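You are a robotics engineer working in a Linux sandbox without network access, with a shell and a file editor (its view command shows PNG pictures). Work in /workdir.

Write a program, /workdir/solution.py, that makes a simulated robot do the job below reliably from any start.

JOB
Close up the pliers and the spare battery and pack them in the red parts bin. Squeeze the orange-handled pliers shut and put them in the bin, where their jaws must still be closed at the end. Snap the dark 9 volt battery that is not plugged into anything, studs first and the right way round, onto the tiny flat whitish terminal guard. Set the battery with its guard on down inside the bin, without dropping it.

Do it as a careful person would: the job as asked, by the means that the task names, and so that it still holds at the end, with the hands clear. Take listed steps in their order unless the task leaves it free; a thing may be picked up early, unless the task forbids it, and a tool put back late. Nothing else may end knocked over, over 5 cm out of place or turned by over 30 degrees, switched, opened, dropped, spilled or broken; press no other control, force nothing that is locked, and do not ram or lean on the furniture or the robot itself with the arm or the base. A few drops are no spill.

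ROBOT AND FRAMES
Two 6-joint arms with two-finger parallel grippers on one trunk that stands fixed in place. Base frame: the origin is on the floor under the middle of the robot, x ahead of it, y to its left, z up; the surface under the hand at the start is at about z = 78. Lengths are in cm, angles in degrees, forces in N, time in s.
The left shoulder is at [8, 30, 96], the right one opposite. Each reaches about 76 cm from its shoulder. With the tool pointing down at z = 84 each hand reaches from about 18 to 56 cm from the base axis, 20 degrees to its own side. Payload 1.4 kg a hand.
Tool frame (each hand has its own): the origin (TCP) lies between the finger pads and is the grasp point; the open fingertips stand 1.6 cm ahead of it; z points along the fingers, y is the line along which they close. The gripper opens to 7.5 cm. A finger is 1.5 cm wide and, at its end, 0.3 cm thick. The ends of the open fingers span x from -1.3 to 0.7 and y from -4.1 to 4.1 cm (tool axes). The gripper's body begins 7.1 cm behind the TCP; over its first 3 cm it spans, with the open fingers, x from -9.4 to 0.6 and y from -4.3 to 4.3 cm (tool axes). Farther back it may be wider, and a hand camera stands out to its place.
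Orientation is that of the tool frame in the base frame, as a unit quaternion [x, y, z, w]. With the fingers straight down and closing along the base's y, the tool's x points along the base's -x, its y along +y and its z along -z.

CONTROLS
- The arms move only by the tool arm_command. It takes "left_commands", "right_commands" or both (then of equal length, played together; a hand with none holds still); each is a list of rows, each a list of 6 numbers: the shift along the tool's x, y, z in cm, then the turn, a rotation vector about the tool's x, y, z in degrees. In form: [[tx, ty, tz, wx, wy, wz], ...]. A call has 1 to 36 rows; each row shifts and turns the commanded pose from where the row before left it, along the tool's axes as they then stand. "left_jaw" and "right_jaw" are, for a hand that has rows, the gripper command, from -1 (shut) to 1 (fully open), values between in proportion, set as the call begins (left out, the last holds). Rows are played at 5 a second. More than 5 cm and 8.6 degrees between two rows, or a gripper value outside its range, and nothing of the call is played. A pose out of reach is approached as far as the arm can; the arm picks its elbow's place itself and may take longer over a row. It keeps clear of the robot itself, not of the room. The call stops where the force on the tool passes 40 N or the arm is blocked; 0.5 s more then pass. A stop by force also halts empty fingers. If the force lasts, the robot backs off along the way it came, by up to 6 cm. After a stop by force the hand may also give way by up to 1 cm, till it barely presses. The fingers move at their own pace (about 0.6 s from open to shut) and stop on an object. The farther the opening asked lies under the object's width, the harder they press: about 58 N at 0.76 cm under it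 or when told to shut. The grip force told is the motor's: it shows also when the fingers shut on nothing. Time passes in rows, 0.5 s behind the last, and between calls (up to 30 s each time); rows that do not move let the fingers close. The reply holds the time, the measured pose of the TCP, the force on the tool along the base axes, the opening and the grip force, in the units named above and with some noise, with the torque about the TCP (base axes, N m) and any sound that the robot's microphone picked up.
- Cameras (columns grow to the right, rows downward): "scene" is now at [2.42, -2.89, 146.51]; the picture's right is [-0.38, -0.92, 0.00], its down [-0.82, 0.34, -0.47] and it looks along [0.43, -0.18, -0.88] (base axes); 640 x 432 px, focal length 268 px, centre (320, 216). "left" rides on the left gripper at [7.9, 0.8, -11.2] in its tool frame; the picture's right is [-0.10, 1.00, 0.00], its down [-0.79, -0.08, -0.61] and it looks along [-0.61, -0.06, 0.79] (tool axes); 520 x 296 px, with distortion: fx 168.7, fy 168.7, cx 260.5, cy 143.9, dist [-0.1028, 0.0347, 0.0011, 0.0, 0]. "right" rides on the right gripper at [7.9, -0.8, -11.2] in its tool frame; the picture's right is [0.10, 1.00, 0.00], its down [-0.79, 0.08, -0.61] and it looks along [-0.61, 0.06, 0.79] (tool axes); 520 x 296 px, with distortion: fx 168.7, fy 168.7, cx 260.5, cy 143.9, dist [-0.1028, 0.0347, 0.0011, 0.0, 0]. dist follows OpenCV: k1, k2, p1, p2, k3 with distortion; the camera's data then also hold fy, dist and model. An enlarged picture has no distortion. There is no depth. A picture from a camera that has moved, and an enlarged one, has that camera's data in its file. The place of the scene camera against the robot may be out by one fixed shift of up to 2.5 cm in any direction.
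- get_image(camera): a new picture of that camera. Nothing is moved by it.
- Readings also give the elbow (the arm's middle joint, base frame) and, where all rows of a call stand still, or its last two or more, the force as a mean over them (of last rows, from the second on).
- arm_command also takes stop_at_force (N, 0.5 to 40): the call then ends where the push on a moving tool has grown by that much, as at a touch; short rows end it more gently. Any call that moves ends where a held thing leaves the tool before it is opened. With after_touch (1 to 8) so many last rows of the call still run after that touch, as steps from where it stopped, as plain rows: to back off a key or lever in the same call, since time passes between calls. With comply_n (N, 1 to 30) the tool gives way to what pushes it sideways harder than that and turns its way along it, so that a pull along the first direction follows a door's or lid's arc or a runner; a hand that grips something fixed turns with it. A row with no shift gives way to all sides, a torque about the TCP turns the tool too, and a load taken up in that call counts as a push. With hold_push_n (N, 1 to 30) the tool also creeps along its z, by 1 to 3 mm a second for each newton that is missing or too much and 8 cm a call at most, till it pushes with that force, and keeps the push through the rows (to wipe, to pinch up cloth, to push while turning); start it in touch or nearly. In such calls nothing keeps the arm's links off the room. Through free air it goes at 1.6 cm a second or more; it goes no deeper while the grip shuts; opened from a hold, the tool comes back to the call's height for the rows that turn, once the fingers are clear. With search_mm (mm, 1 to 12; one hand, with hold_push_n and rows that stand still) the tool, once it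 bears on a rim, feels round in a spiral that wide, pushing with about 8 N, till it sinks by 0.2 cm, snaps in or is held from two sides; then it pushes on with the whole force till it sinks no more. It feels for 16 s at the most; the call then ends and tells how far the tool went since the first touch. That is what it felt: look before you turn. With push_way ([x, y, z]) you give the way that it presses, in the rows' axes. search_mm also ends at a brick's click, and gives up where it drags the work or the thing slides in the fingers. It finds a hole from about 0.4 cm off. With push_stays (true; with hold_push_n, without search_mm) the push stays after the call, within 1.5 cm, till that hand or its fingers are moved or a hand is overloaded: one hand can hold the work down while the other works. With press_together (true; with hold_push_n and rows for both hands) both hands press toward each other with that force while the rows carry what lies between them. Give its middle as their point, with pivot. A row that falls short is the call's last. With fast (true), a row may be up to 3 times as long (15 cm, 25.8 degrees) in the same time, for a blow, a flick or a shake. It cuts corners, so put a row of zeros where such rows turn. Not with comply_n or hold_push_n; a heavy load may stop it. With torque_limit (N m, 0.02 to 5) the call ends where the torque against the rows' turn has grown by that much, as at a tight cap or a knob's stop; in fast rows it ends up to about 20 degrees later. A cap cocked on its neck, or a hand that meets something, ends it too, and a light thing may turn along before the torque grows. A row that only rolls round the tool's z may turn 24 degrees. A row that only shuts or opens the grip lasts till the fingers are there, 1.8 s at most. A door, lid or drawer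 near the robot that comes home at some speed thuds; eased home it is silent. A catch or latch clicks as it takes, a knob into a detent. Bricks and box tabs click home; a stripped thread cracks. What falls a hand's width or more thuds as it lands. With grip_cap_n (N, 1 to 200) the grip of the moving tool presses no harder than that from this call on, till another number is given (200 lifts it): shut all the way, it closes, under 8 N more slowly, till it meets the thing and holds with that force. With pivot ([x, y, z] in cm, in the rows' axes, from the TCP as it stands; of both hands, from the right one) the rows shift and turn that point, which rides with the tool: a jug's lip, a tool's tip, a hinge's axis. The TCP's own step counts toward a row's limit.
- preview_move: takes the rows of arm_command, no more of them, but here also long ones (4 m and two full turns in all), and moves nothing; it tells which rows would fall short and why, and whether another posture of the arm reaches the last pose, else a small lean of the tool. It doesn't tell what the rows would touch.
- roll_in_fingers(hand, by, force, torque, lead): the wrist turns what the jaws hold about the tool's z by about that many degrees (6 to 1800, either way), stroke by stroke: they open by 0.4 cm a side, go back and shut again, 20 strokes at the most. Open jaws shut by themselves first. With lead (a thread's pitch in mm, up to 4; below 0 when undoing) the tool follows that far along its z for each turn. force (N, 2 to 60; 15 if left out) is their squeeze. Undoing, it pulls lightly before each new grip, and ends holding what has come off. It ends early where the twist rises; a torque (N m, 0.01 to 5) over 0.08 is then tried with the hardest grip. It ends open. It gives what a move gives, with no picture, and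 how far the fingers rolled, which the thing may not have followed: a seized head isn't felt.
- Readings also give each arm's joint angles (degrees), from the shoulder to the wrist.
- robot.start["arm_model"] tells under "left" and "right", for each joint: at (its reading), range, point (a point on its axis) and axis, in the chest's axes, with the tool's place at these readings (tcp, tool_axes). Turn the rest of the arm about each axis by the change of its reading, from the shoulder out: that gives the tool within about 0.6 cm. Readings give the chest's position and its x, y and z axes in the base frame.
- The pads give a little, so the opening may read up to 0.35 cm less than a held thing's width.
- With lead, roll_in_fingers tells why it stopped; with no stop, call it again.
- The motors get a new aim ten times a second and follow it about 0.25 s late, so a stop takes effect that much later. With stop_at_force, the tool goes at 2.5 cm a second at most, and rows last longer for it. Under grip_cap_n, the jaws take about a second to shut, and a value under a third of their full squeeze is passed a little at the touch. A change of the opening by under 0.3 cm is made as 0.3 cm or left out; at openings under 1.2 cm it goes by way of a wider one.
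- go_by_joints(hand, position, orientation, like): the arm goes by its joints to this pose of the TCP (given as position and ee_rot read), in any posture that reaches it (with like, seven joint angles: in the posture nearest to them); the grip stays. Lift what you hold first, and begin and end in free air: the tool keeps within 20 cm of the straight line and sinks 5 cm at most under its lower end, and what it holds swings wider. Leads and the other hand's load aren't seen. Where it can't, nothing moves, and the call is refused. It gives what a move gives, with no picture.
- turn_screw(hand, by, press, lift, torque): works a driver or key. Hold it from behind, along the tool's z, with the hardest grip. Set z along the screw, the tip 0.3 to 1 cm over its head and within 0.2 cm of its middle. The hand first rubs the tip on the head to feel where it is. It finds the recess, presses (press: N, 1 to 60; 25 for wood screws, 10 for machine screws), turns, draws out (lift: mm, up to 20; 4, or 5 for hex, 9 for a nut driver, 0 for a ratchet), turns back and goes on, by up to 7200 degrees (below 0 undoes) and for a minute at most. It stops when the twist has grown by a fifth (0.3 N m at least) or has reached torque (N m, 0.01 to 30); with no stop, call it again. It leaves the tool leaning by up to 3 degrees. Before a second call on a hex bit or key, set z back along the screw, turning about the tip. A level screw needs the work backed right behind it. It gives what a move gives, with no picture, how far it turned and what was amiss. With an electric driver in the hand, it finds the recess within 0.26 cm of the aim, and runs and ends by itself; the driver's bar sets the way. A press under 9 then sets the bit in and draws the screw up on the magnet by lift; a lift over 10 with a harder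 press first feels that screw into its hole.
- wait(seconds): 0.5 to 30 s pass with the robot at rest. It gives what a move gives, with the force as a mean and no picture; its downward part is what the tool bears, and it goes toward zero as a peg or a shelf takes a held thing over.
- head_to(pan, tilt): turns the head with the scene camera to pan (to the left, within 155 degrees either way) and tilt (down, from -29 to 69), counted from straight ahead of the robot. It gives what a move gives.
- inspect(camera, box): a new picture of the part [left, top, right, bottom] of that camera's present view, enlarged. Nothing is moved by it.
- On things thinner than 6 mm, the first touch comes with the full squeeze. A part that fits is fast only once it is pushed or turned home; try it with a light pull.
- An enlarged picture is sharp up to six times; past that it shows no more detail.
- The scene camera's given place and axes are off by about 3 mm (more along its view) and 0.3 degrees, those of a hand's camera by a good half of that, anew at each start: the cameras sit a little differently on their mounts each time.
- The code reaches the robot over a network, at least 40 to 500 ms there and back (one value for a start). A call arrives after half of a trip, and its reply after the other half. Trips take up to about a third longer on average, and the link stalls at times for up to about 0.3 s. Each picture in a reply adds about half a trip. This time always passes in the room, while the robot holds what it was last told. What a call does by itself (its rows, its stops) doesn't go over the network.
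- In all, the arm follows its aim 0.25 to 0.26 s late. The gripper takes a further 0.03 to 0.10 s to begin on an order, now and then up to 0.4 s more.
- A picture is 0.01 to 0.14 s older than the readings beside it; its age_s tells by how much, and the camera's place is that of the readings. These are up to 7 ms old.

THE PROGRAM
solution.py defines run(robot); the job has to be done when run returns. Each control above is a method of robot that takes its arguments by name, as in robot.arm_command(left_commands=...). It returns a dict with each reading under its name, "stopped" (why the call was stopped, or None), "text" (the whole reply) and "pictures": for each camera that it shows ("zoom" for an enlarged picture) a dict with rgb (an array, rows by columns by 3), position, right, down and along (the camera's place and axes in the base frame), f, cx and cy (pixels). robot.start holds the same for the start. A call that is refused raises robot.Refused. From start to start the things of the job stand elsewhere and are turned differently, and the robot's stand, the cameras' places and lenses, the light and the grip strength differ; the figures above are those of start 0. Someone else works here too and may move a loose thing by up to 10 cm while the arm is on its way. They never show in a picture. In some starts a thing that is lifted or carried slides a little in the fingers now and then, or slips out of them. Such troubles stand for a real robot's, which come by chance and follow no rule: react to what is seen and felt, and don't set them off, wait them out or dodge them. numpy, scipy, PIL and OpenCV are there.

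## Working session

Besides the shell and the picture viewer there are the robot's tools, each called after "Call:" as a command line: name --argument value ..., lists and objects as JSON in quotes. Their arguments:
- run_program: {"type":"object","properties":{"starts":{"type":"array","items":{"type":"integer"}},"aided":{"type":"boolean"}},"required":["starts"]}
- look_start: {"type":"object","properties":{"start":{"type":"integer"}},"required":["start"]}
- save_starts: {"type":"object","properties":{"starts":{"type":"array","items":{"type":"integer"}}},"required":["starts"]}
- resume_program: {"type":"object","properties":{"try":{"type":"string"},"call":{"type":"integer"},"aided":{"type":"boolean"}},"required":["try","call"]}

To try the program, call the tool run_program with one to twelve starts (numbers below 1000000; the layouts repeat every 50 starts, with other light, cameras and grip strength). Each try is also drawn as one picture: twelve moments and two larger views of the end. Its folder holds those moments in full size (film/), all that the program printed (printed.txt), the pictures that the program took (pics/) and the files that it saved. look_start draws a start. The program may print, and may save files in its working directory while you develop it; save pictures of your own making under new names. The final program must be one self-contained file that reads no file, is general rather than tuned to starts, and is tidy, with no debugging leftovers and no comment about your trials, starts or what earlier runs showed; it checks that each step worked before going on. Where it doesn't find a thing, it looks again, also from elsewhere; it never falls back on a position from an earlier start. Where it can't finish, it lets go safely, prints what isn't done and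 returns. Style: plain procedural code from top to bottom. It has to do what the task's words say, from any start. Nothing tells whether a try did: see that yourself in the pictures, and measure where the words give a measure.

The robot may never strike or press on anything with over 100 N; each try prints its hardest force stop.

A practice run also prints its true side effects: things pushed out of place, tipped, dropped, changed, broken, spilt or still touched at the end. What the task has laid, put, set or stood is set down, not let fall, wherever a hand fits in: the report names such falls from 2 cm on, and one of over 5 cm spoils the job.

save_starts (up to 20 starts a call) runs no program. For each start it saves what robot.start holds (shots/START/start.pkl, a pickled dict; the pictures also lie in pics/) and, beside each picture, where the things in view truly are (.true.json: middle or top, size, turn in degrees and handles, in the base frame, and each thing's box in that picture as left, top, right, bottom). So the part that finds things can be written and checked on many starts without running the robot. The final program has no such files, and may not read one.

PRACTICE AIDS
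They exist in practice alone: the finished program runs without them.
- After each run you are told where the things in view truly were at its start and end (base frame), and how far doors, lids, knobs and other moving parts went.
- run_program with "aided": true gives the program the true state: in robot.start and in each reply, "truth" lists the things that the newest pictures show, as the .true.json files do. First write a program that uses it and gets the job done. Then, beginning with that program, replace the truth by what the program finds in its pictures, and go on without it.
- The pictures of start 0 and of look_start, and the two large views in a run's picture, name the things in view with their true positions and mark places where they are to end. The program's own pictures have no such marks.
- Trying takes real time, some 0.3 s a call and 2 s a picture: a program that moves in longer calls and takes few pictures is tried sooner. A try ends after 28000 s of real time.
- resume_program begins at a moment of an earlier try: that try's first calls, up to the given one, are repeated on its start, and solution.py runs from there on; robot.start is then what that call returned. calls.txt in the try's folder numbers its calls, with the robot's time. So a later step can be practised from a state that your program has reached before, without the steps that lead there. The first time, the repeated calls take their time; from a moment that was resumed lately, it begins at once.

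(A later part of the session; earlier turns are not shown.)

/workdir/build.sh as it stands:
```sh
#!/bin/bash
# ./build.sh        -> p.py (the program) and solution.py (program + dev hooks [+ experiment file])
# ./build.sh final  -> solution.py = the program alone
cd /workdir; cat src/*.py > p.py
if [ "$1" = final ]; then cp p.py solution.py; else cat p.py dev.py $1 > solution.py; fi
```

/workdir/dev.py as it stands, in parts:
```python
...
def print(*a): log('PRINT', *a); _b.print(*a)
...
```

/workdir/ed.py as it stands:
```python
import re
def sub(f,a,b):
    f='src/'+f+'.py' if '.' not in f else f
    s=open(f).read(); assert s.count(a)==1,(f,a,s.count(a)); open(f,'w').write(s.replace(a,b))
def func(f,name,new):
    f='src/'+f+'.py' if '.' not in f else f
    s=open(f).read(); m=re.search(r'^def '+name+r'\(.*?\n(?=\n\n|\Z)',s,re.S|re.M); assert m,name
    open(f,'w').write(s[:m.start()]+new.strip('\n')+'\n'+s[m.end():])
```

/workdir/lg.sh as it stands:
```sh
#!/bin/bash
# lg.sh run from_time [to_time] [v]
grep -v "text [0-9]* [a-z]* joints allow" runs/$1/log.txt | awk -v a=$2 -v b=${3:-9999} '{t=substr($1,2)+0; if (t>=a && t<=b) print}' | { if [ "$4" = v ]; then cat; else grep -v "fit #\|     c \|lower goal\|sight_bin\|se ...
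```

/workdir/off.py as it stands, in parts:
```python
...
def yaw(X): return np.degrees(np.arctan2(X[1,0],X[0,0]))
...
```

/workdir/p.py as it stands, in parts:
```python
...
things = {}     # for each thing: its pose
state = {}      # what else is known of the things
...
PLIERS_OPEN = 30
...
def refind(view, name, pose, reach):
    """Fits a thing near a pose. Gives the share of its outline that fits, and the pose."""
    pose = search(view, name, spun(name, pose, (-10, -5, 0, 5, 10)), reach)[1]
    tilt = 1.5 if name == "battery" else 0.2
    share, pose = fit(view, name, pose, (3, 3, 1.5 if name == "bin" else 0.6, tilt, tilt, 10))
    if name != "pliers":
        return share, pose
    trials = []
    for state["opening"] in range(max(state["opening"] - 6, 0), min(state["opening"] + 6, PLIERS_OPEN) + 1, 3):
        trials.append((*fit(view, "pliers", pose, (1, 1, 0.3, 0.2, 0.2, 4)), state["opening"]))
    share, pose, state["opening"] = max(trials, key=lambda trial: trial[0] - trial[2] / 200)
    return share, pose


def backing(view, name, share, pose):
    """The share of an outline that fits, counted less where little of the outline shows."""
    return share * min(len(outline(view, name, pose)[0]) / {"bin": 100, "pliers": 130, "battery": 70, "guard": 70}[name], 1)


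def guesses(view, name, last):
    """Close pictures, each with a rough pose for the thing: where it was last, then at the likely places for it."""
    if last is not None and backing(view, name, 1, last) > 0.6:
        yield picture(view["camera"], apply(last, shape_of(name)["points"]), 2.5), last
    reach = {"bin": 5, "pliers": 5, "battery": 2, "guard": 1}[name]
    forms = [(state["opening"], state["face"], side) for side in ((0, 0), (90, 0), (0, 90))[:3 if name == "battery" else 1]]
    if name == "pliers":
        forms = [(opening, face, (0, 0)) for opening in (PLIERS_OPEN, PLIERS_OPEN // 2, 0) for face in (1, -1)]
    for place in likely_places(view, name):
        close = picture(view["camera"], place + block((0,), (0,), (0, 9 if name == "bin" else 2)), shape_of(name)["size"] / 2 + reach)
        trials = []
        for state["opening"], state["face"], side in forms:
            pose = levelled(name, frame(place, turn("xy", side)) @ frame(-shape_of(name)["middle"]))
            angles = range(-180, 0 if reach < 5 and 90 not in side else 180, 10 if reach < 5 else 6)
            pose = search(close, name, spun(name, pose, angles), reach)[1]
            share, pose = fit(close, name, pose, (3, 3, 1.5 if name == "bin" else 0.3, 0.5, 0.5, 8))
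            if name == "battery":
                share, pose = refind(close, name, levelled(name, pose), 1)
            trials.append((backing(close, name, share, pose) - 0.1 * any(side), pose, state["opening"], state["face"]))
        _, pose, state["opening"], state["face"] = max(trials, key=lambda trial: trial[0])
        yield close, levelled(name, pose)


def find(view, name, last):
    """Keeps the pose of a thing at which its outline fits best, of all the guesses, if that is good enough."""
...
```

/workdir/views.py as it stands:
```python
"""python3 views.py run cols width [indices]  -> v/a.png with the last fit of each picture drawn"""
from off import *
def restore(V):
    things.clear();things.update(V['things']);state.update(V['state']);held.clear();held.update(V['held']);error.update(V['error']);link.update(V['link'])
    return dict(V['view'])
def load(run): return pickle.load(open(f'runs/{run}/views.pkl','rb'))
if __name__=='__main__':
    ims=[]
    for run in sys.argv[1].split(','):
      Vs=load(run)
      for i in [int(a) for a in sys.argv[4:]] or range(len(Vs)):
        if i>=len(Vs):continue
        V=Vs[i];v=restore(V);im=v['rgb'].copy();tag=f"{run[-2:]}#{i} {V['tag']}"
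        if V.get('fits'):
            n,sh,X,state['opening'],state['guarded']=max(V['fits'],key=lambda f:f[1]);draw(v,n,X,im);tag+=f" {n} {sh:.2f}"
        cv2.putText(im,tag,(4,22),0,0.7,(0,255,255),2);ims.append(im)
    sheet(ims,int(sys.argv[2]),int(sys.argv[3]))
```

View /workdir/v/a.png

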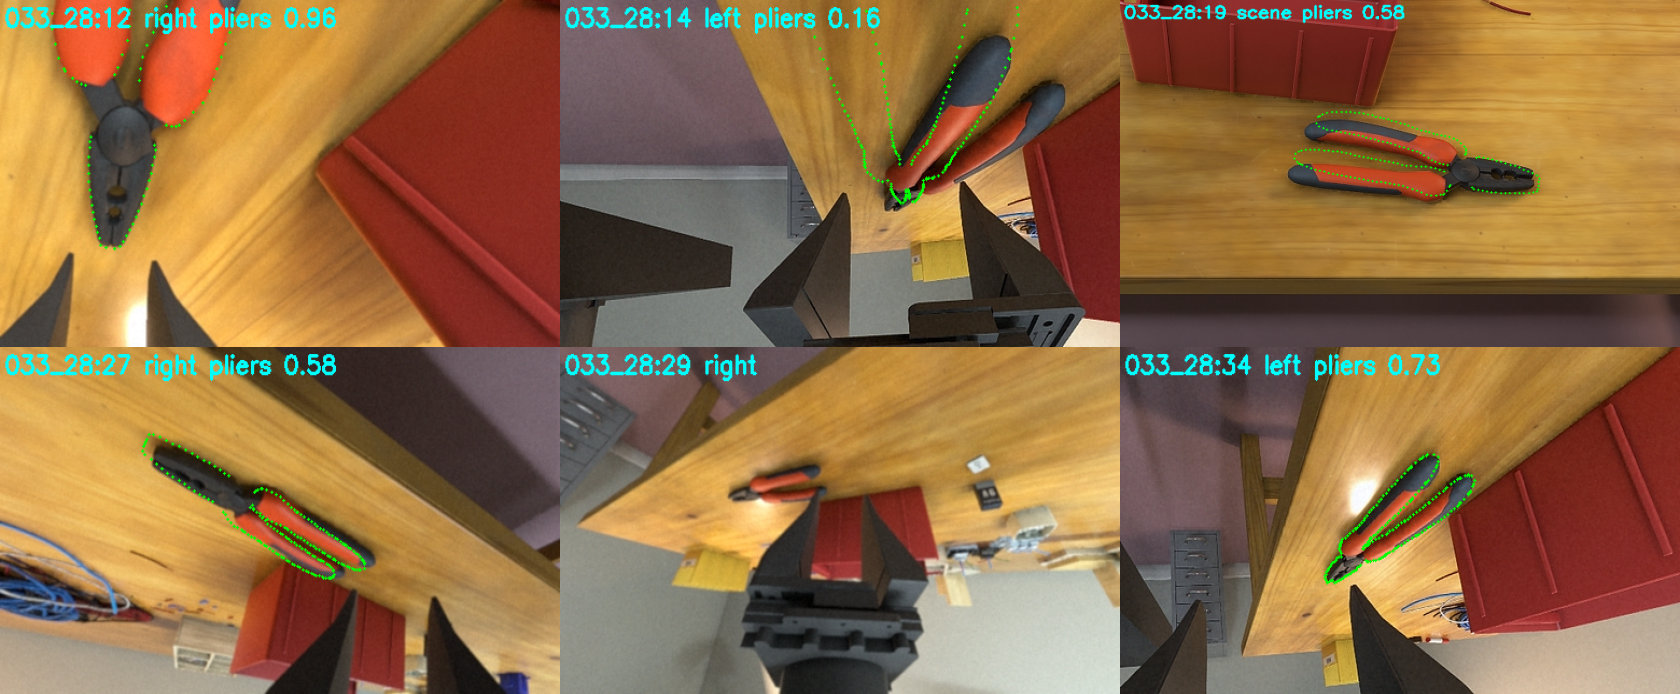

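```bash
cd /workdir && cat > e1.py <<'EOF'
import sys; sys.path.insert(0,'/workdir')
from ed import *
sub('c_sight','for opening in (PLIERS_OPEN, PLIERS_OPEN // 2, 0) for face in (1, -1)]','for opening in range(PLIERS_OPEN, -1, -5) for face in (1, -1)]')
sub('c_sight','''            trials.append((backing(close, name, share, pose) - 0.1 * any(side), pose, state["opening"], state["face"]))
''','''            trials.append((backing(close, name, share, pose) - 0.1 * any(side), pose, state["opening"], state["face"]))
            if trials[-1][0] > 0.9 and name == "pliers":
                break
''')
sub('c_sight','''    for state["opening"] in range(max(state["opening"] - 6, 0), min(state["opening"] + 6, PLIERS_OPEN) + 1, 3):''','''    for state["opening"] in sorted({min(max(state["opening"] + more, 0), PLIERS_OPEN) for more in range(-6, 7, 3)}):''')
EOF
python3 e1.py && ./build.sh && cat off.py | head -60 && cat t40.py
```

```text
"""offline helpers"""
import json,time,pickle,sys
import p
from p import *
np.set_printoptions(precision=1,suppress=True,linewidth=190)
NAMES={'bin':'red parts bin','battery':'spare 9 volt battery','guard':'battery terminal guard'}
def truth_of(T):
    fl=lambda c,y:frame([c[0],c[1],78],turn('z',y))
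    W={n:fl(T[k]['centre'],T[k]['yaw']) for n,k in NAMES.items() if k in T}
    if 'pliers handle' in T:W['pliers']=fl(T['pliers handle']['pivot'],T['orange combination pliers']['yaw']+15)
    return W
def truth(s):
    T={}
    for c in ('scene','left','right'):
        for t in json.load(open(f'shots/{s}/pics/000_{c}.true.json'))['things']: T[t['name']]=t
    return truth_of(T)
def reset():
    things.clear();held.clear();state.update({'opening':30,'face':1,'guarded':False,'head error':0.,'troubles':0})
    for h in SIDE: error[h]=(np.zeros(3),np.eye(3))
def yaw(X): return np.degrees(np.arctan2(X[1,0],X[0,0]))
def draw(view,name,pose,im=None,col=(0,255,0)):
    im=view['rgb'].copy() if im is None else im
    for u in project(view,outline(view,name,pose)[0]): cv2.circle(im,(int(round(u[0])),int(round(u[1]))),1,col,-1)
    return im
def sheet(ims,cols,w=320,out='v/a.png'):
    ims=[cv2.resize(i,(w,int(w*0.62)),interpolation=cv2.INTER_AREA) for i in ims];ims+=[ims[0]*0]*(-len(ims)%cols)
    cv2.imwrite(out,np.vstack([np.hstack(ims[i:i+cols]) for i in range(0,len(ims),cols)])[...,::-1])
class Crop:
    def __init__(s,pics):s.pics=pics
    def inspect(s,camera,box):
        c=s.pics[camera];H,W=c['rgb'].shape[:2];k=min(W/(box[2]-box[0]),2.5)
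        M=np.array([[k,0,-k*box[0]],[0,k,-k*box[1]]],float)
        return {'pictures':{'zoom':dict(c,rgb=cv2.warpAffine(c['rgb'],M,(int(k*(box[2]-box[0])),int(k*(box[3]-box[1]))),flags=cv2.INTER_CUBIC),f=c['f']*k,cx=k*(c['cx']-box[0]),cy=k*(c['cy']-box[1]))}}
from off import *
for s in range(int(sys.argv[1]),int(sys.argv[2])):
    st=pickle.load(open(f'shots/{s}/start.pkl','rb'));reset();link.update(st);link['robot']=Crop(st['pictures'])
    cameras['scene']=dict(as_view(st['pictures']['scene'],np.eye(4)),camera='scene')
    W=truth(s);t=time.time();line=f"{s}"
    seek('scene',['bin'],{})
    if 'bin' not in things: print(s,'NO BIN');continue
    seek('scene',['pliers','battery','guard'],{})
    off=things['bin'][:2,3]-W['bin'][:2,3]
    for n in ('bin','pliers','battery','guard'):
        if n not in things: line+=f" {n} MISSING";continue
        if n not in W: line+=f" {n} (no truth)";continue
        d=things[n][:2,3]-W[n][:2,3]-off;a=(yaw(things[n])-yaw(W[n])+180)%360-180
        if n=='battery':a=(a+90)%180-90
        if norm(d)>0.8 or abs(a)>8: line+=f" {n} {d} {a:.0f}"
    print(line,state['opening'],state['face'],f"{time.time()-t:.0f}s",flush=True)
```

```bash
cd /workdir && cat > t65.py <<'EOF'
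from views import *
Vs=load('033_start28')
for w,c in ((17,19),(25,27),(32,34)):
    v=restore(Vs[w]);close=dict(Vs[c]['view']);p.picture=lambda *a,**k:close
    t=time.time();find(v,'pliers',None);X=things.get('pliers')
    print(w,None if X is None else (X[:3,3],yaw(X)),state['opening'],state['face'],round(time.time()-t,1))
EOF
python3 t65.py; (python3 t40.py 0 20 > v/o1.txt & python3 t40.py 20 40 > v/o2.txt; wait); cat v/o1.txt v/o2.txt | tr '\n' '|'
```

```text
17 (array([ 43.8, -20. ,  78. ]), np.float64(-98.12923412228582)) 5 1 5.7
25 None 0 1 6.1
32 (array([ 42.8, -18.8,  78. ]), np.float64(-97.68721059309428)) 2 1 6.2
0 30 1 2s|1 guard [-0.3 -0. ] -179 30 1 1s|2 30 1 7s|3 30 1 7s|4 guard [-0.6  0. ] 180 30 1 2s|5 guard [-0.6 -0.1] -179 30 1 6s|6 30 1 2s|7 30 1 1s|8 30 1 6s|9 guard [-0.7  0. ] 180 30 1 6s|10 30 1 6s|11 pliers MISSING 30 1 6s|12 30 1 1s|13 guard [-0.4  0.1] -179 30 1 1s|14 30 1 6s|15 pliers MISSING guard [-0.5 -0.1] 179 30 1 1s|16 guard [-0.5 -0.1] -180 30 1 6s|17 30 1 6s|18 30 1 6s|19 30 1 6s|20 30 1 7s|21 guard MISSING 30 1 7s|22 guard [-0.5 -0.1] -179 30 1 1s|23 30 1 7s|24 30 1 6s|25 30 1 7s|26 guard [-0.5  0. ] 179 30 1 7s|27 30 1 2s|28 30 1 6s|29 30 1 6s|30 battery [0.1 0.3] 8 guard [-0.8 -0.1] 179 30 1 6s|31 battery MISSING 30 1 7s|32 guard [-0.6 -0. ] 180 30 1 1s|33 30 1 6s|34 30 1 7s|35 guard [22.5 -4.2] 159 30 1 6s|36 30 1 6s|37 30 1 6s|38 30 1 6s|39 pliers MISSING guard [-0.4  0. ] 179 30 1 1s|
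```

Call:
run_program --starts '[29,30,32,33,34,35,36,37,38,39,70,61]' --aided true

```text
start 29: the program ran to its end; ended at 260 s after 198 calls; force stops 0; side effects: reject bin was pushed out of place; pliers is still touched; pliers arm is still touched; reject bin is still touched; picture: runs/034_start29/film.png
truly, at the start (base frame, cm): pliers handle middle [36.1, -11.3, 78.9], turned to 30.0 degrees (shut 0.0, open 30.0); orange combination pliers middle [41.4, -12.5, 78.9], turned -97.0 degrees; battery terminal guard middle [53.8, 11.8, 78.3], turned -54.0 degrees; spare 9 volt battery middle [58.0, 20.0, 80.3], turned -90.0 degrees; short red wire middle [64.5, -26.6, 78.2], turned -116.0 degrees; red parts bin middle [59.1, -4.3, 84.2], turned 10.0 degrees; cream surface socket middle [74.9, 30.8, 80.0], turned -84.0 degrees; light blue cable middle [77.6, -35.9, 78.8]; white cable middle [80.4, -40.0, 79.2]; tall blue housing middle [66.5, 63.5, 81.2], turned -104.0 degrees; white switch third rocker middle [75.0, 4.2, 80.4], turned to 7.0 degrees (shut -7.0, open 7.0)
truly, at the end (base frame, cm): pliers handle middle [62.0, -10.7, 93.4], turned to -0.0 degrees (shut 0.0, open 30.0); orange combination pliers middle [62.9, -9.2, 96.0], turned -62.0 degrees; battery terminal guard middle [53.8, 11.8, 78.3], turned -54.0 degrees; red parts bin middle [59.6, -16.0, 84.3], turned 19.0 degrees; white switch third rocker middle [75.0, 4.2, 80.4], turned to 7.0 degrees (shut -7.0, open 7.0); white switch second rocker middle [76.9, 4.1, 80.4], turned to 7.0 degrees (shut -7.0, open 7.0); white triple switch middle [76.9, 4.1, 79.2], turned -93.0 degrees; white switch first rocker middle [78.9, 4.0, 80.4], turned to -7.0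 degrees (shut -7.0, open 7.0); spare 9 volt battery middle [58.0, 20.0, 80.3], turned -90.0 degrees; light blue cable middle [77.6, -35.9, 78.8]; white cable middle [80.4, -40.0, 79.2]; square wire tray middle [97.7, 6.1, 81.0], turned -90.0 degrees; dark blue cable middle [85.2, -41.0, 78.3]; long offcut tray middle [102.7, -15.5, 81.2], turned -90.0 degrees; dark red wire coil middle [93.7, -36.3, 78.7]
truly, parts that move: pliers handle turns from 0 (shut) to 30 (open) degrees: 30 at the start, -0 to 30 on the way, -0 at the end; white switch third rocker turns from -7 (shut) to 7 (open) degrees: 7 at the start, 7 to 7 on the way, 7 at the end; white switch second rocker turns from -7 (shut) to 7 (open) degrees: 7 at the start, 7 to 7 on the way, 7 at the end; white switch first rocker turns from -7 (shut) to 7 (open) degrees: -7 at the start, -7 to -7 on the way, -7 at the end
Trouble: the left hand was held up.
Trouble: the left hand was held up.
Trouble: the left hand was held up.
Trouble: the left hand was held up.
Trouble: the left hand was held up.
Trouble: the left hand was held up.
Trouble: the left hand was held up.
Trouble: the left hand was held up.
Trouble: the left hand was held up.
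Trouble: the left hand was held up.
Trouble: the left hand was held up.
Trouble: the left hand was held up.
Trouble: the left hand was held up.
Trouble: the left hand was held up.
Trouble: the left arm is at the end of its reach.
Trouble: the left hand was held up.
Trouble: the left hand was held up.
Trouble: the left hand was held up.
Trouble: the left hand was held up.
Trouble: the left hand was held up.
Trouble: stopped in row 1 (left hand): the arm was blocked (hand on something outside); the commanded pose is now the measured one.
Not done: the pliers are not packed shut; the guard is not on the battery; the battery is not packed.

start 30: the program ran to its end; ended at 1527 s after 950 calls; force stops 0; side effects: none; picture: runs/034_start30/film.png
truly, at the start (base frame, cm): pliers handle middle [34.2, -29.7, 78.9], turned to 30.0 degrees (shut 0.0, open 30.0); orange combination pliers middle [39.5, -28.8, 78.9], turned -74.0 degrees; battery terminal guard middle [37.4, 11.9, 78.3], turned 56.0 degrees; spare 9 volt battery middle [58.0, 15.0, 80.3], turned -90.0 degrees; red parts bin middle [60.0, -12.0, 84.2], turned 0.0 degrees; cream surface socket middle [74.9, 25.8, 80.0], turned -84.0 degrees; tall blue housing middle [66.5, 58.5, 81.2], turned -104.0 degrees; light blue cable middle [77.6, -40.9, 78.8]; clear-handled screwdriver middle [78.4, -10.5, 78.8], turned 17.0 degrees; white cable middle [80.4, -45.0, 79.2]
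truly, at the end (base frame, cm): pliers handle middle [59.6, -11.2, 79.3], turned to 0.0 degrees (shut 0.0, open 30.0); orange combination pliers middle [62.3, -12.9, 79.3], turned -84.0 degrees; battery terminal guard middle [56.5, -19.1, 78.7], turned 0.0 degrees; short red wire middle [64.5, -31.6, 78.2], turned -116.0 degrees; red parts bin middle [60.0, -12.2, 84.2], turned 0.0 degrees; tall blue housing middle [66.5, 58.5, 81.2], turned -104.0 degrees
truly, parts that move: pliers handle turns from 0 (shut) to 30 (open) degrees: 30 at the start, -0 to 30 on the way, 0 at the end; white switch third rocker turns from -7 (shut) to 7 (open) degrees: 7 at the start, 7 to 7 on the way, 7 at the end; white switch second rocker turns from -7 (shut) to 7 (open) degrees: 7 at the start, 7 to 7 on the way, 7 at the end; white switch first rocker turns from -7 (shut) to 7 (open) degrees: -7 at the start, -7 to -7 on the way, -7 at the end
Trouble: no hand has room to move the battery.
Trouble: no hand has room to move the battery.
Trouble: no hand has room to move the battery.
Trouble: the battery cannot be found.
Trouble: no hand has room to move the battery.
Trouble: no hand has room to move the battery.
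Trouble: no hand has room to move the battery.
Trouble: the battery cannot be found.
Trouble: no hand has room to move the battery.
Trouble: no hand has room to move the battery.
Trouble: no hand has room to move the battery.
Trouble: the battery cannot be found.
Trouble: no hand has room to squeeze the pliers.
Trouble: no hand has room to move the battery.
Trouble: no hand has room to move the battery.
Trouble: the battery cannot be found.
Trouble: no hand has room to move the battery.
Not done: the battery is not packed.

start 32: the program ran to its end; ended at 652 s after 488 calls; force stops 0; side effects: none; picture: runs/034_start32/film.png
truly, at the start (base frame, cm): pliers handle middle [27.9, -19.7, 78.9], turned to 30.0 degrees (shut 0.0, open 30.0); orange combination pliers middle [33.1, -21.3, 78.9], turned -101.0 degrees; battery terminal guard middle [37.1, 5.9, 78.3], turned -77.0 degrees; short red wire middle [54.5, -31.6, 78.2], turned -116.0 degrees; spare 9 volt battery middle [48.0, 15.0, 80.3], turned -90.0 degrees; red parts bin middle [47.3, -10.6, 84.2], turned 0.0 degrees; cream surface socket middle [64.9, 25.8, 80.0], turned -84.0 degrees; light blue cable middle [67.6, -40.9, 78.8]; clear-handled screwdriver middle [68.4, -10.5, 78.8], turned 17.0 degrees; tall blue housing middle [56.5, 58.5, 81.2], turned -104.0 degrees; white cable middle [70.4, -45.0, 79.2]; single-stripped white lead middle [66.5, -6.3, 78.2], turned -168.0 degrees; single-stripped blue lead middle [71.2, -8.0, 78.2], turned 179.0 degrees; white switch third rocker middle [65.0, -0.8, 80.4], turned to 7.0 degrees (shut -7.0, open 7.0); white switch second rocker middle [66.9, -0.9, 80.4], turned to 7.0 degrees (shut -7.0, open 7.0); white triple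 switch middle [66.9, -0.9, 79.2], turned -93.0 degrees
truly, at the end (base frame, cm): pliers handle middle [44.5, -9.0, 79.3], turned to -0.0 degrees (shut 0.0, open 30.0); orange combination pliers middle [47.2, -10.7, 79.3], turned -84.0 degrees; reject bin top [47.3, -10.6, 78.4], turned 0.0 degrees; battery terminal guard middle [52.4, -20.2, 79.4], turned -153.0 degrees; short red wire middle [54.5, -31.6, 78.2], turned -116.0 degrees; spare 9 volt battery middle [51.3, -18.0, 79.3], turned -153.0 degrees; red parts bin middle [47.3, -10.6, 84.2], turned 0.0 degrees; tall blue housing middle [56.5, 58.5, 81.2], turned -104.0 degrees; cream surface socket middle [64.9, 25.8, 80.0], turned -84.0 degrees; light blue cable middle [67.6, -40.9, 78.8]; white cable middle [70.4, -45.0, 79.2]; clear-handled screwdriver middle [68.4, -10.5, 78.8], turned 17.0 degrees
truly, parts that move: pliers handle turns from 0 (shut) to 30 (open) degrees: 30 at the start, -0 to 30 on the way, -0 at the end; white switch third rocker turns from -7 (shut) to 7 (open) degrees: 7 at the start, 7 to 7 on the way, 7 at the end; white switch second rocker turns from -7 (shut) to 7 (open) degrees: 7 at the start, 7 to 7 on the way, 7 at the end; white switch first rocker turns from -7 (shut) to 7 (open) degrees: -7 at the start, -7 to -7 on the way, -7 at the end
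Done.

start 33: the program ran to its end; ended at 864 s after 589 calls; force stops 0; side effects: none; picture: runs/034_start33/film.png
truly, at the start (base frame, cm): pliers handle middle [32.7, -19.9, 78.9], turned to 30.0 degrees (shut 0.0, open 30.0); orange combination pliers middle [38.1, -19.4, 78.9], turned -79.0 degrees; battery terminal guard middle [52.8, 12.0, 78.3], turned -41.0 degrees; spare 9 volt battery middle [58.0, 20.0, 80.3], turned -90.0 degrees; short red wire middle [64.5, -26.6, 78.2], turned -116.0 degrees; red parts bin middle [59.0, -8.6, 84.2], turned 6.0 degrees; cream surface socket middle [74.9, 30.8, 80.0], turned -84.0 degrees; light blue cable middle [77.6, -35.9, 78.8]; white cable middle [80.4, -40.0, 79.2]; tall blue housing middle [66.5, 63.5, 81.2], turned -104.0 degrees; clear-handled screwdriver middle [78.4, -5.5, 78.8], turned 17.0 degrees; white switch third rocker middle [75.0, 4.2, 80.4], turned to 7.0 degrees (shut -7.0, open 7.0)
truly, at the end (base frame, cm): pliers handle middle [59.7, -6.6, 79.3], turned to 0.0 degrees (shut 0.0, open 30.0); orange combination pliers middle [62.3, -8.5, 79.3], turned -87.0 degrees; battery terminal guard middle [57.4, -15.6, 78.7], turned -174.0 degrees; spare 9 volt battery middle [57.4, -15.6, 81.1], turned -174.0 degrees; red parts bin middle [58.9, -8.6, 84.2], turned 5.0 degrees; tall blue housing middle [66.5, 63.5, 81.2], turned -104.0 degrees; cream surface socket middle [74.9, 30.8, 80.0], turned -84.0 degrees
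truly, parts that move: pliers handle turns from 0 (shut) to 30 (open) degrees: 30 at the start, -0 to 30 on the way, 0 at the end; white switch third rocker turns from -7 (shut) to 7 (open) degrees: 7 at the start, 7 to 7 on the way, 7 at the end; white switch second rocker turns from -7 (shut) to 7 (open) degrees: 7 at the start, 7 to 7 on the way, 7 at the end; white switch first rocker turns from -7 (shut) to 7 (open) degrees: -7 at the start, -7 to -7 on the way, -7 at the end
Trouble: no hand has room to move the battery.
Trouble: no hand has room to move the battery.
Trouble: no hand has room to move the battery.
Done.

start 34: the program ran to its end; ended at 508 s after 460 calls; force stops 0; side effects: none; picture: runs/034_start34/film.png
truly, at the start (base frame, cm): pliers handle middle [25.0, -24.8, 78.9], turned to 30.0 degrees (shut 0.0, open 30.0); orange combination pliers middle [28.9, -28.5, 78.9], turned -128.0 degrees; battery terminal guard middle [37.0, 0.4, 78.3], turned -167.0 degrees; spare 9 volt battery middle [48.0, 15.0, 80.3], turned -90.0 degrees; red parts bin middle [49.1, -15.3, 84.2], turned -170.0 degrees; cream surface socket middle [64.9, 25.8, 80.0], turned -84.0 degrees; tall blue housing middle [56.5, 58.5, 81.2], turned -104.0 degrees; light blue cable middle [67.6, -40.9, 78.8]; clear-handled screwdriver middle [68.4, -10.5, 78.8], turned 17.0 degrees; white switch third rocker middle [65.0, -0.8, 80.4], turned to 7.0 degrees (shut -7.0, open 7.0); white switch second rocker middle [66.9, -0.9, 80.4], turned to 7.0 degrees (shut -7.0, open 7.0); white triple switch middle [66.9, -0.9, 79.2], turned -93.0 degrees; white triple socket middle [81.3, 29.8, 80.0], turned -97.0 degrees; single-stripped white lead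 middle [66.5, -6.3, 78.2], turned -168.0 degrees; white switch first rocker middle [68.9, -1.0, 80.4], turned to -7.0 degrees (shut -7.0, open 7.0); white cable middle [70.4, -45.0, 79.2]
truly, at the end (base frame, cm): pliers handle middle [47.2, -13.6, 79.3], turned to 0.0 degrees (shut 0.0, open 30.0); orange combination pliers middle [50.1, -14.8, 79.3], turned -74.0 degrees; battery terminal guard middle [44.3, -16.4, 78.7], turned 100.0 degrees; short red wire middle [54.5, -31.6, 78.2], turned -116.0 degrees; spare 9 volt battery middle [44.3, -16.4, 81.1], turned 102.0 degrees; red parts bin middle [49.1, -15.3, 84.2], turned -170.0 degrees; tall blue housing middle [56.5, 58.5, 81.2], turned -104.0 degrees; light blue cable middle [67.6, -40.9, 78.8]; cream surface socket middle [64.9, 25.8, 80.0], turned -84.0 degrees; white cable middle [70.4, -45.0, 79.2]; clear-handled screwdriver middle [68.4, -10.5, 78.8], turned 17.0 degrees; dark blue cable middle [75.2, -46.0, 78.3]
truly, parts that move: pliers handle turns from 0 (shut) to 30 (open) degrees: 30 at the start, -0 to 30 on the way, 0 at the end; white switch third rocker turns from -7 (shut) to 7 (open) degrees: 7 at the start, 7 to 7 on the way, 7 at the end; white switch second rocker turns from -7 (shut) to 7 (open) degrees: 7 at the start, 7 to 7 on the way, 7 at the end; white switch first rocker turns from -7 (shut) to 7 (open) degrees: -7 at the start, -7 to -7 on the way, -7 at the end
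Done.

start 35: the program ran to its end; ended at 669 s after 493 calls; force stops 0; side effects: none; picture: runs/034_start35/film.png
truly, at the start (base frame, cm): pliers handle middle [34.0, -6.6, 78.9], turned to 30.0 degrees (shut 0.0, open 30.0); orange combination pliers middle [39.5, -7.2, 78.9], turned -90.0 degrees; battery terminal guard middle [48.4, 15.9, 78.3], turned -157.0 degrees; spare 9 volt battery middle [53.0, 25.0, 80.3], turned -90.0 degrees; short red wire middle [59.5, -21.6, 78.2], turned -116.0 degrees; cream surface socket middle [69.9, 35.8, 80.0], turned -84.0 degrees; red parts bin middle [55.0, -2.0, 84.2], turned 0.0 degrees; light blue cable middle [72.6, -30.9, 78.8]; white cable middle [75.4, -35.0, 79.2]; white triple switch middle [71.9, 9.1, 79.2], turned -93.0 degrees; dark blue cable middle [80.2, -36.0, 78.3]; clear-handled screwdriver middle [73.4, -0.5, 78.8], turned 17.0 degrees; dark red cable middle [81.3, -38.9, 78.8]; tall blue housing middle [61.5, 68.5, 81.2], turned -104.0 degrees
truly, at the end (base frame, cm): pliers handle middle [54.7, 0.1, 79.3], turned to 0.0 degrees (shut 0.0, open 30.0); orange combination pliers middle [57.2, -1.9, 79.3], turned -91.0 degrees; battery terminal guard middle [51.4, -9.0, 78.7], turned -6.0 degrees; spare 9 volt battery middle [51.4, -9.0, 81.1], turned -3.0 degrees; cream surface socket middle [69.9, 35.8, 80.0], turned -84.0 degrees; light blue cable middle [72.6, -30.9, 78.8]; tall blue housing middle [61.5, 68.5, 81.2], turned -104.0 degrees; white cable middle [75.4, -35.0, 79.2]
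truly, parts that move: pliers handle turns from 0 (shut) to 30 (open) degrees: 30 at the start, -0 to 30 on the way, 0 at the end; white switch first rocker turns from -7 (shut) to 7 (open) degrees: -7 at the start, -7 to -7 on the way, -7 at the end; white switch second rocker turns from -7 (shut) to 7 (open) degrees: 7 at the start, 7 to 7 on the way, 7 at the end; white switch third rocker turns from -7 (shut) to 7 (open) degrees: 7 at the start, 7 to 7 on the way, 7 at the end
Done.

start 36: the program ran to its end; ended at 548 s after 480 calls; force stops 0; side effects: none; picture: runs/034_start36/film.png
truly, at the start (base frame, cm): pliers handle middle [31.3, -11.6, 78.9], turned to 30.0 degrees (shut 0.0, open 30.0); orange combination pliers middle [35.2, -7.7, 78.9], turned -38.0 degrees; battery terminal guard middle [41.7, 7.3, 78.3], turned -134.0 degrees; spare 9 volt battery middle [53.0, 25.0, 80.3], turned -90.0 degrees; short red wire middle [59.5, -21.6, 78.2], turned -116.0 degrees; cream surface socket middle [69.9, 35.8, 80.0], turned -84.0 degrees; red parts bin middle [55.0, -2.0, 84.2], turned 0.0 degrees; light blue cable middle [72.6, -30.9, 78.8]; white cable middle [75.4, -35.0, 79.2]; white triple switch middle [71.9, 9.1, 79.2], turned -93.0 degrees; dark blue cable middle [80.2, -36.0, 78.3]; clear-handled screwdriver middle [73.4, -0.5, 78.8], turned 17.0 degrees; dark red cable middle [81.3, -38.9, 78.8]
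truly, at the end (base frame, cm): pliers handle middle [54.1, -0.9, 79.3], turned to -0.0 degrees (shut 0.0, open 30.0); orange combination pliers middle [56.8, -2.6, 79.3], turned -82.0 degrees; battery terminal guard middle [52.1, -9.4, 78.7], turned -1.0 degrees; spare 9 volt battery middle [52.1, -9.4, 81.1], turned 0.0 degrees; cream surface socket middle [69.9, 35.8, 80.0], turned -84.0 degrees; light blue cable middle [72.6, -30.9, 78.8]; tall blue housing middle [61.5, 68.5, 81.2], turned -104.0 degrees; white cable middle [75.4, -35.0, 79.2]; red parts bin middle [55.0, -2.1, 84.2], turned 0.0 degrees
truly, parts that move: pliers handle turns from 0 (shut) to 30 (open) degrees: 30 at the start, -0 to 30 on the way, -0 at the end; white switch first rocker turns from -7 (shut) to 7 (open) degrees: -7 at the start, -7 to -7 on the way, -7 at the end; white switch second rocker turns from -7 (shut) to 7 (open) degrees: 7 at the start, 7 to 7 on the way, 7 at the end; white switch third rocker turns from -7 (shut) to 7 (open) degrees: 7 at the start, 7 to 7 on the way, 7 at the end
Done.

start 37: the program ran to its end; ended at 912 s after 751 calls; force stops 0; side effects: none; picture: runs/034_start37/film.png
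truly, at the start (base frame, cm): pliers handle middle [37.2, -15.2, 78.9], turned to 30.0 degrees (shut 0.0, open 30.0); orange combination pliers middle [42.4, -13.6, 78.9], turned -67.0 degrees; battery terminal guard middle [58.0, 12.2, 78.3], turned 144.0 degrees; spare 9 volt battery middle [63.0, 20.0, 80.3], turned -90.0 degrees; red parts bin middle [63.9, -8.0, 84.2], turned 176.0 degrees; cream surface socket middle [79.9, 30.8, 80.0], turned -84.0 degrees; light blue cable middle [82.6, -35.9, 78.8]
truly, at the end (base frame, cm): pliers handle middle [64.3, -5.8, 79.3], turned to 0.0 degrees (shut 0.0, open 30.0); orange combination pliers middle [67.2, -7.1, 79.3], turned -76.0 degrees; spare 9 volt battery middle [62.1, -13.5, 81.1], turned 174.0 degrees; red parts bin middle [63.1, -7.9, 84.2], turned 177.0 degrees
truly, parts that move: pliers handle turns from 0 (shut) to 30 (open) degrees: 30 at the start, -0 to 30 on the way, 0 at the end; white switch third rocker turns from -7 (shut) to 7 (open) degrees: 7 at the start, 7 to 7 on the way, 7 at the end; white switch second rocker turns from -7 (shut) to 7 (open) degrees: 7 at the start, 7 to 7 on the way, 7 at the end; white switch first rocker turns from -7 (shut) to 7 (open) degrees: -7 at the start, -7 to -7 on the way, -7 at the end
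Trouble: no hand has room to move the battery.
Trouble: no hand has room to move the battery.
Trouble: no hand has room to move the battery.
Trouble: no hand has room to move the battery.
Trouble: no hand has room to move the battery.
Trouble: no hand has room to move the battery.
Trouble: no hand has room to move the battery.
Done.

start 38: the program ran to its end; ended at 659 s after 523 calls; force stops 0; side effects: none; picture: runs/034_start38/film.png
truly, at the start (base frame, cm): pliers handle middle [31.2, -13.6, 78.9], turned to 30.0 degrees (shut 0.0, open 30.0); orange combination pliers middle [35.4, -10.1, 78.9], turned -45.0 degrees; battery terminal guard middle [42.3, 4.2, 78.3], turned 91.0 degrees; spare 9 volt battery middle [53.0, 20.0, 80.3], turned -90.0 degrees; short red wire middle [59.5, -26.6, 78.2], turned -116.0 degrees; red parts bin middle [55.0, -7.0, 84.2], turned 0.0 degrees; cream surface socket middle [69.9, 30.8, 80.0], turned -84.0 degrees; light blue cable middle [72.6, -35.9, 78.8]; white cable middle [75.4, -40.0, 79.2]; clear-handled screwdriver middle [73.4, -5.5, 78.8], turned 17.0 degrees; tall blue housing middle [61.5, 63.5, 81.2], turned -104.0 degrees; white triple switch middle [71.9, 4.1, 79.2], turned -93.0 degrees; dark blue cable middle [80.2, -41.0, 78.3]
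truly, at the end (base frame, cm): pliers handle middle [54.3, -6.6, 79.3], turned to 0.0 degrees (shut 0.0, open 30.0); orange combination pliers middle [56.8, -8.6, 79.3], turned -89.0 degrees; battery terminal guard middle [51.4, -14.6, 78.7], turned 92.0 degrees; spare 9 volt battery middle [51.4, -14.6, 81.1], turned 92.0 degrees; cream surface socket middle [69.9, 30.8, 80.0], turned -84.0 degrees; red parts bin middle [55.0, -7.6, 84.2], turned 0.0 degrees; tall blue housing middle [61.5, 63.5, 81.2], turned -104.0 degrees; light blue cable middle [72.6, -35.9, 78.8]; white cable middle [75.4, -40.0, 79.2]
truly, parts that move: pliers handle turns from 0 (shut) to 30 (open) degrees: 30 at the start, -0 to 30 on the way, 0 at the end; white switch first rocker turns from -7 (shut) to 7 (open) degrees: -7 at the start, -7 to -7 on the way, -7 at the end; white switch third rocker turns from -7 (shut) to 7 (open) degrees: 7 at the start, 7 to 7 on the way, 7 at the end; white switch second rocker turns from -7 (shut) to 7 (open) degrees: 7 at the start, 7 to 7 on the way, 7 at the end
Done.

start 39: the program ran to its end; ended at 555 s after 468 calls; force stops 0; side effects: none; picture: runs/034_start39/film.png
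truly, at the start (base frame, cm): pliers handle middle [29.7, -6.9, 78.9], turned to 30.0 degrees (shut 0.0, open 30.0); orange combination pliers middle [34.3, -9.7, 78.9], turned -116.0 degrees; battery terminal guard middle [46.1, 12.1, 78.3], turned -6.0 degrees; spare 9 volt battery middle [53.0, 25.0, 80.3], turned -90.0 degrees; short red wire middle [59.5, -21.6, 78.2], turned -116.0 degrees; cream surface socket middle [69.9, 35.8, 80.0], turned -84.0 degrees; red parts bin middle [55.0, -2.0, 84.2], turned 0.0 degrees; light blue cable middle [72.6, -30.9, 78.8]; white cable middle [75.4, -35.0, 79.2]; white triple switch middle [71.9, 9.1, 79.2], turned -93.0 degrees; dark blue cable middle [80.2, -36.0, 78.3]
truly, at the end (base frame, cm): pliers handle middle [55.8, 0.0, 79.3], turned to 0.0 degrees (shut 0.0, open 30.0); orange combination pliers middle [58.4, -1.9, 79.3], turned -88.0 degrees; battery terminal guard middle [53.3, -9.5, 78.7], turned 180.0 degrees; spare 9 volt battery middle [53.3, -9.5, 81.1], turned -179.0 degrees; cream surface socket middle [69.9, 35.8, 80.0], turned -84.0 degrees; light blue cable middle [72.6, -30.9, 78.8]; white cable middle [75.4, -35.0, 79.2]; red parts bin middle [55.0, -2.0, 84.2], turned 0.0 degrees
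truly, parts that move: pliers handle turns from 0 (shut) to 30 (open) degrees: 30 at the start, -0 to 30 on the way, 0 at the end; white switch first rocker turns from -7 (shut) to 7 (open) degrees: -7 at the start, -7 to -7 on the way, -7 at the end; white switch second rocker turns from -7 (shut) to 7 (open) degrees: 7 at the start, 7 to 7 on the way, 7 at the end; white switch third rocker turns from -7 (shut) to 7 (open) degrees: 7 at the start, 7 to 7 on the way, 7 at the end; earth terminal screw turns from 0 (shut) to 540 (open) degrees: 0 at the start, 0 to 0 on the way, 0 at the end
Done.

start 70: the program ran to its end; ended at 432 s after 369 calls; force stops 0; side effects: none; picture: runs/034_start70/film.png
truly, at the start (base frame, cm): pliers handle middle [29.3, -28.6, 78.9], turned to 30.0 degrees (shut 0.0, open 30.0); orange combination pliers middle [34.4, -26.6, 78.9], turned -63.0 degrees; battery terminal guard middle [39.5, 7.0, 78.3], turned 180.0 degrees; spare 9 volt battery middle [53.0, 15.0, 80.3], turned -90.0 degrees; short red wire middle [59.5, -31.6, 78.2], turned -116.0 degrees; red parts bin middle [55.9, -11.7, 84.2], turned 180.0 degrees; cream surface socket middle [69.9, 25.8, 80.0], turned -84.0 degrees; light blue cable middle [72.6, -40.9, 78.8]; clear-handled screwdriver middle [73.4, -10.5, 78.8], turned 17.0 degrees; tall blue housing middle [61.5, 58.5, 81.2], turned -104.0 degrees; white cable middle [75.4, -45.0, 79.2]; single-stripped blue lead middle [76.2, -8.0, 78.2], turned 179.0 degrees; white switch third rocker middle [70.0, -0.8, 80.4], turned to 7.0 degrees (shut -7.0, open 7.0); white switch second rocker middle [71.9, -0.9, 80.4], turned to 7.0 degrees (shut -7.0, open 7.0); white triple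 switch middle [71.9, -0.9, 79.2], turned -93.0 degrees
truly, at the end (base frame, cm): pliers handle middle [56.5, -10.7, 79.3], turned to -0.0 degrees (shut 0.0, open 30.0); orange combination pliers middle [59.4, -12.1, 79.3], turned -77.0 degrees; battery terminal guard middle [52.4, -16.3, 78.7], turned -92.0 degrees; short red wire middle [59.5, -31.6, 78.2], turned -116.0 degrees; red parts bin middle [55.9, -11.7, 84.2], turned 180.0 degrees; tall blue housing middle [61.5, 58.5, 81.2], turned -104.0 degrees; cream surface socket middle [69.9, 25.8, 80.0], turned -84.0 degrees; light blue cable middle [72.6, -40.9, 78.8]; white cable middle [75.4, -45.0, 79.2]
truly, parts that move: pliers handle turns from 0 (shut) to 30 (open) degrees: 30 at the start, -0 to 30 on the way, -0 at the end; white switch third rocker turns from -7 (shut) to 7 (open) degrees: 7 at the start, 7 to 7 on the way, 7 at the end; white switch second rocker turns from -7 (shut) to 7 (open) degrees: 7 at the start, 7 to 7 on the way, 7 at the end; white switch first rocker turns from -7 (shut) to 7 (open) degrees: -7 at the start, -7 to -7 on the way, -7 at the end
Done.

start 61: the program ran to its end; ended at 857 s after 676 calls; force stops 0; side effects: none; picture: runs/034_start61/film.png
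truly, at the start (base frame, cm): pliers handle middle [35.7, -11.6, 78.9], turned to 30.0 degrees (shut 0.0, open 30.0); orange combination pliers middle [41.2, -11.4, 78.9], turned -82.0 degrees; battery terminal guard middle [60.1, 12.5, 78.3], turned 157.0 degrees; spare 9 volt battery middle [63.0, 20.0, 80.3], turned -90.0 degrees; red parts bin middle [65.0, -7.0, 84.2], turned 0.0 degrees; cream surface socket middle [79.9, 30.8, 80.0], turned -84.0 degrees; light blue cable middle [82.6, -35.9, 78.8]
truly, at the end (base frame, cm): orange combination pliers middle [67.6, -7.2, 79.3], turned -96.0 degrees; spare 9 volt battery middle [69.5, -13.8, 81.1], turned -30.0 degrees
truly, parts that move: pliers handle turns from 0 (shut) to 30 (open) degrees: 30 at the start, -0 to 30 on the way, 0 at the end; white switch first rocker turns from -7 (shut) to 7 (open) degrees: -7 at the start, -7 to -7 on the way, -7 at the end; white switch second rocker turns from -7 (shut) to 7 (open) degrees: 7 at the start, 7 to 7 on the way, 7 at the end; white switch third rocker turns from -7 (shut) to 7 (open) degrees: 7 at the start, 7 to 7 on the way, 7 at the end
Done.
```

```bash
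cd /workdir && ./lg.sh 034_start29 50 175 v | grep -v "fit #\|set_gap" | cut -c1-200 | head -70
```

```text
[56] look -> right pliers [ 40.52 -16.65 78. ] y-83.6 t0.0 err [ 0.44 -1.32 -0.65] [ 2.67 1.73 -0.49] TRUE [40.4, -11.8, 78.9] y-82.0 t0 pivot [39.7, -16.2, 78.9] open 0.0
[56] choose -> pliers left width 6.5 grip z [ 0.64 -0.04 -0.77] goal [63.54 -9.46 79.32] y-68.1 t10.5 final True
[56] route -> right to [ 36.44 -39.32 98.35] q [-25. -1. 105. 63. 33. -66.] least 3.44 top 98 call 44
[70] route -> left to [ 40.15 -12.01 83.61] q [-48. 42. 84. 21. -22. 33.] least 2.20 top 99 call 51
[82] sight_bin -> left True err [ 1.26 0.38 -0.92] [ 1.63 -0.8 -1.12]
[82] look -> left pliers [ 40.66 -16.09 78. ] y-84.0 t0.0 err [ 1.26 0.38 -0.91] [ 1.55 -0.81 -1.12] TRUE [40.4, -11.8, 78.9] y-82.0 t0 pivot [39.7, -16.2, 78.9] open 0.0
[84] look -> left pliers [ 40.64 -16.24 78. ] y-84.1 t0.0 err [ 1.26 0.39 -0.88] [ 1.48 -0.81 -1.12] TRUE [40.4, -11.8, 78.9] y-82.0 t0 pivot [39.7, -16.2, 78.9] open 0.0
[84] lower goal [ 40.31 -11.59 79.61]
[85] c [ 40.3 -11.43 81.98] r [0.36 0.2 0.31] F [-1.5, 2.5, 1.7] gap 7.49 strain [-0.1 -0.12 -0.53] 
[86] c [ 40.37 -11.72 81.35] r [-0.3 0.24 -0.06] F [-1.9, 1.7, 1.9] gap 7.49 strain [-0.16 0.01 -0.49] 
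[88] c [ 40.34 -11.78 80.92] r [-0.23 0.17 -0.03] F [-0.1, -0.2, 1.1] gap 7.49 strain [-0.19 0.19 -0.67] 
[89] c [ 40.35 -11.67 80.66] r [-0.15 0.24 -0.06] F [1.4, -0.3, 2.3] gap 7.49 strain [-0.22 0.27 -0.71] 
[90] c [ 40.22 -11.48 80.19] r [ 0.24 -0.14 -0.18] F [2.2, -1.6, 0.9] gap 7.49 strain [-0.12 0.16 -0.54] 
[90] c [ 40.24 -11.42 79.71] r [ 0.28 0.17 -0.03] F [-0.8, 0.8, 0.9] gap 7.49 strain [-0.06 -0. -0.36] 
[92] c [ 40.24 -11.55 79.65] r [ 0.21 0.04 -0.15] F [-2.9, 3.5, 1.6] gap 7.49 strain [ 0.01 -0.04 -0.39] 
[92] lower -> left height 0.04 off [-0.07 0.04 0.04] [ 0.21 0.04 -0.15] F [-2.9, 3.5, 1.6]
[99] check_grip -> slid 0.60 gap 6.37 in tool [-2.63 0.15 4.6 ] now [ 40.5 -16.32 81.51] y-82.8 t0.5 TRUE [40.3, -11.6, 82.4] y-81.0 t1 pivot [39.7, -16.0, 82.3] open -0.0
[99] choose -> pliers left width 6.37 grip z [ 0.63 -0.07 -0.77] goal [64.6 -9.17 79.85] y-62.1 t12.8 final True
[99] route -> left to [62.17 -4.69 85.3 ] q [-30. 67. 37. 33. -18. 32.] least 0.97 top 106 call 75
[104] sight_bin -> left False err [ 1.36 0.28 -0.89] [ 1.52 -0.87 -0.98]
[106] sight_bin -> left False err [ 1.41 0.22 -0.88] [ 1.66 -0.82 -0.83]
[108] sight_bin -> left False err [ 1.31 0.31 -0.9 ] [ 2.06 -0.36 -0.85]
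[110] sight_bin -> left False err [ 1.24 0.35 -0.95] [ 2.06 -0.26 -0.85]
[110] check_grip -> slid 0.21 gap 6.33 in tool [-2.68 0.12 4.55] now [64.42 -7.04 91.96] y-59.1 t18.3 TRUE [61.9, -3.0, 92.9] y-58.0 t17 pivot [63.2, -7.2, 92.9] open -0.0
[110] route -> left to [62.17 -4.69 85.3 ] q [-30. 66. 40. 31. -18. 32.] least 0.97 top 93 call 80
[116] sight_bin -> left True err [ 0.96 0.31 -0.88] [ 1.79 -0.08 -0.76]
[121] sight_bin -> left True err [ 0.87 0.31 -0.75] [ 1.33 -0.01 -0.63]
[125] sight_bin -> left False err [ 0.85 0.32 -0.76] [ 1.34 -0.02 -0.63]
[130] check_grip -> slid 0.09 gap 6.33 in tool [-2.61 0.13 4.54] now [64.87 -9.11 84.22] y-61.7 t13.3 TRUE [63.2, -4.5, 84.9] y-60.0 t13 pivot [64.2, -8.8, 85.0] open -0.0
[136] lower goal [62.26 -4.69 81.23]
[137] c [62.44 -4.82 85.65] r [-0.28 -0.62 0.05] F [8.3, -4.3, 8.4] gap 6.33 strain [-0.51 -1.14 -2.51] 
[138] c [62.36 -4.77 85.51] r [ 0.09 -0.16 -0.05] F [-12.6, 8.5, 7.6] gap 6.33 strain [-0.61 -1.09 -2.96] 
[139] c [62.4 -4.79 85.48] r [-0.2 -0.4 -0.11] F [-1.8, 2.0, 10.4] gap 6.33 strain [-0.75 -1.02 -3.52] 
[140] c [62.39 -4.78 85.39] r [-0.14 -0.41 0.08] F [-13.0, 8.2, 9.3] gap 6.33 strain [-0.88 -0.96 -4.02] 
[141] c [62.4 -4.73 85.27] r [ 0.28 -0.16 -0.11] F [0.7, -0.2, 11.3] gap 6.33 strain [-1.04 -0.94 -4.5 ] 
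[142] c [62.44 -4.7 85.21] r [ 0.28 -0.25 0.1 ] F [-2.6, 2.7, 10.6] gap 6.33 strain [-1.22 -0.96 -5.01] 
[143] c [62.48 -4.72 85.18] r [ 0.09 -0.45 0.15] F [3.7, -0.3, 14.8] gap 6.33 strain [-1.44 -0.96 -5.56] 
[144] c [62.16 -4.45 85.09] r [ 0.4 1.73 -0.34] F [-3.3, 2.7, 4.3] gap 6.33 strain [-1.09 -1.16 -2.89] 
[144] lower -> left height 3.95 off [-0.09 0.24 3.86] [ 0.4 1.73 -0.34] F [-3.3, 2.7, 4.3]
[150] PRINT Trouble: the left hand was held up.
[150] route -> left to [36.85 38.32 98.26] q [ 25. -1. 105. 63. -33. 66.] least 1.01 top 99 call 113
[155] PRINT Trouble: the left hand was held up.
[160] PRINT Trouble: the left hand was held up.
[165] PRINT Trouble: the left hand was held up.
[171] PRINT Trouble: the left hand was held up.
```

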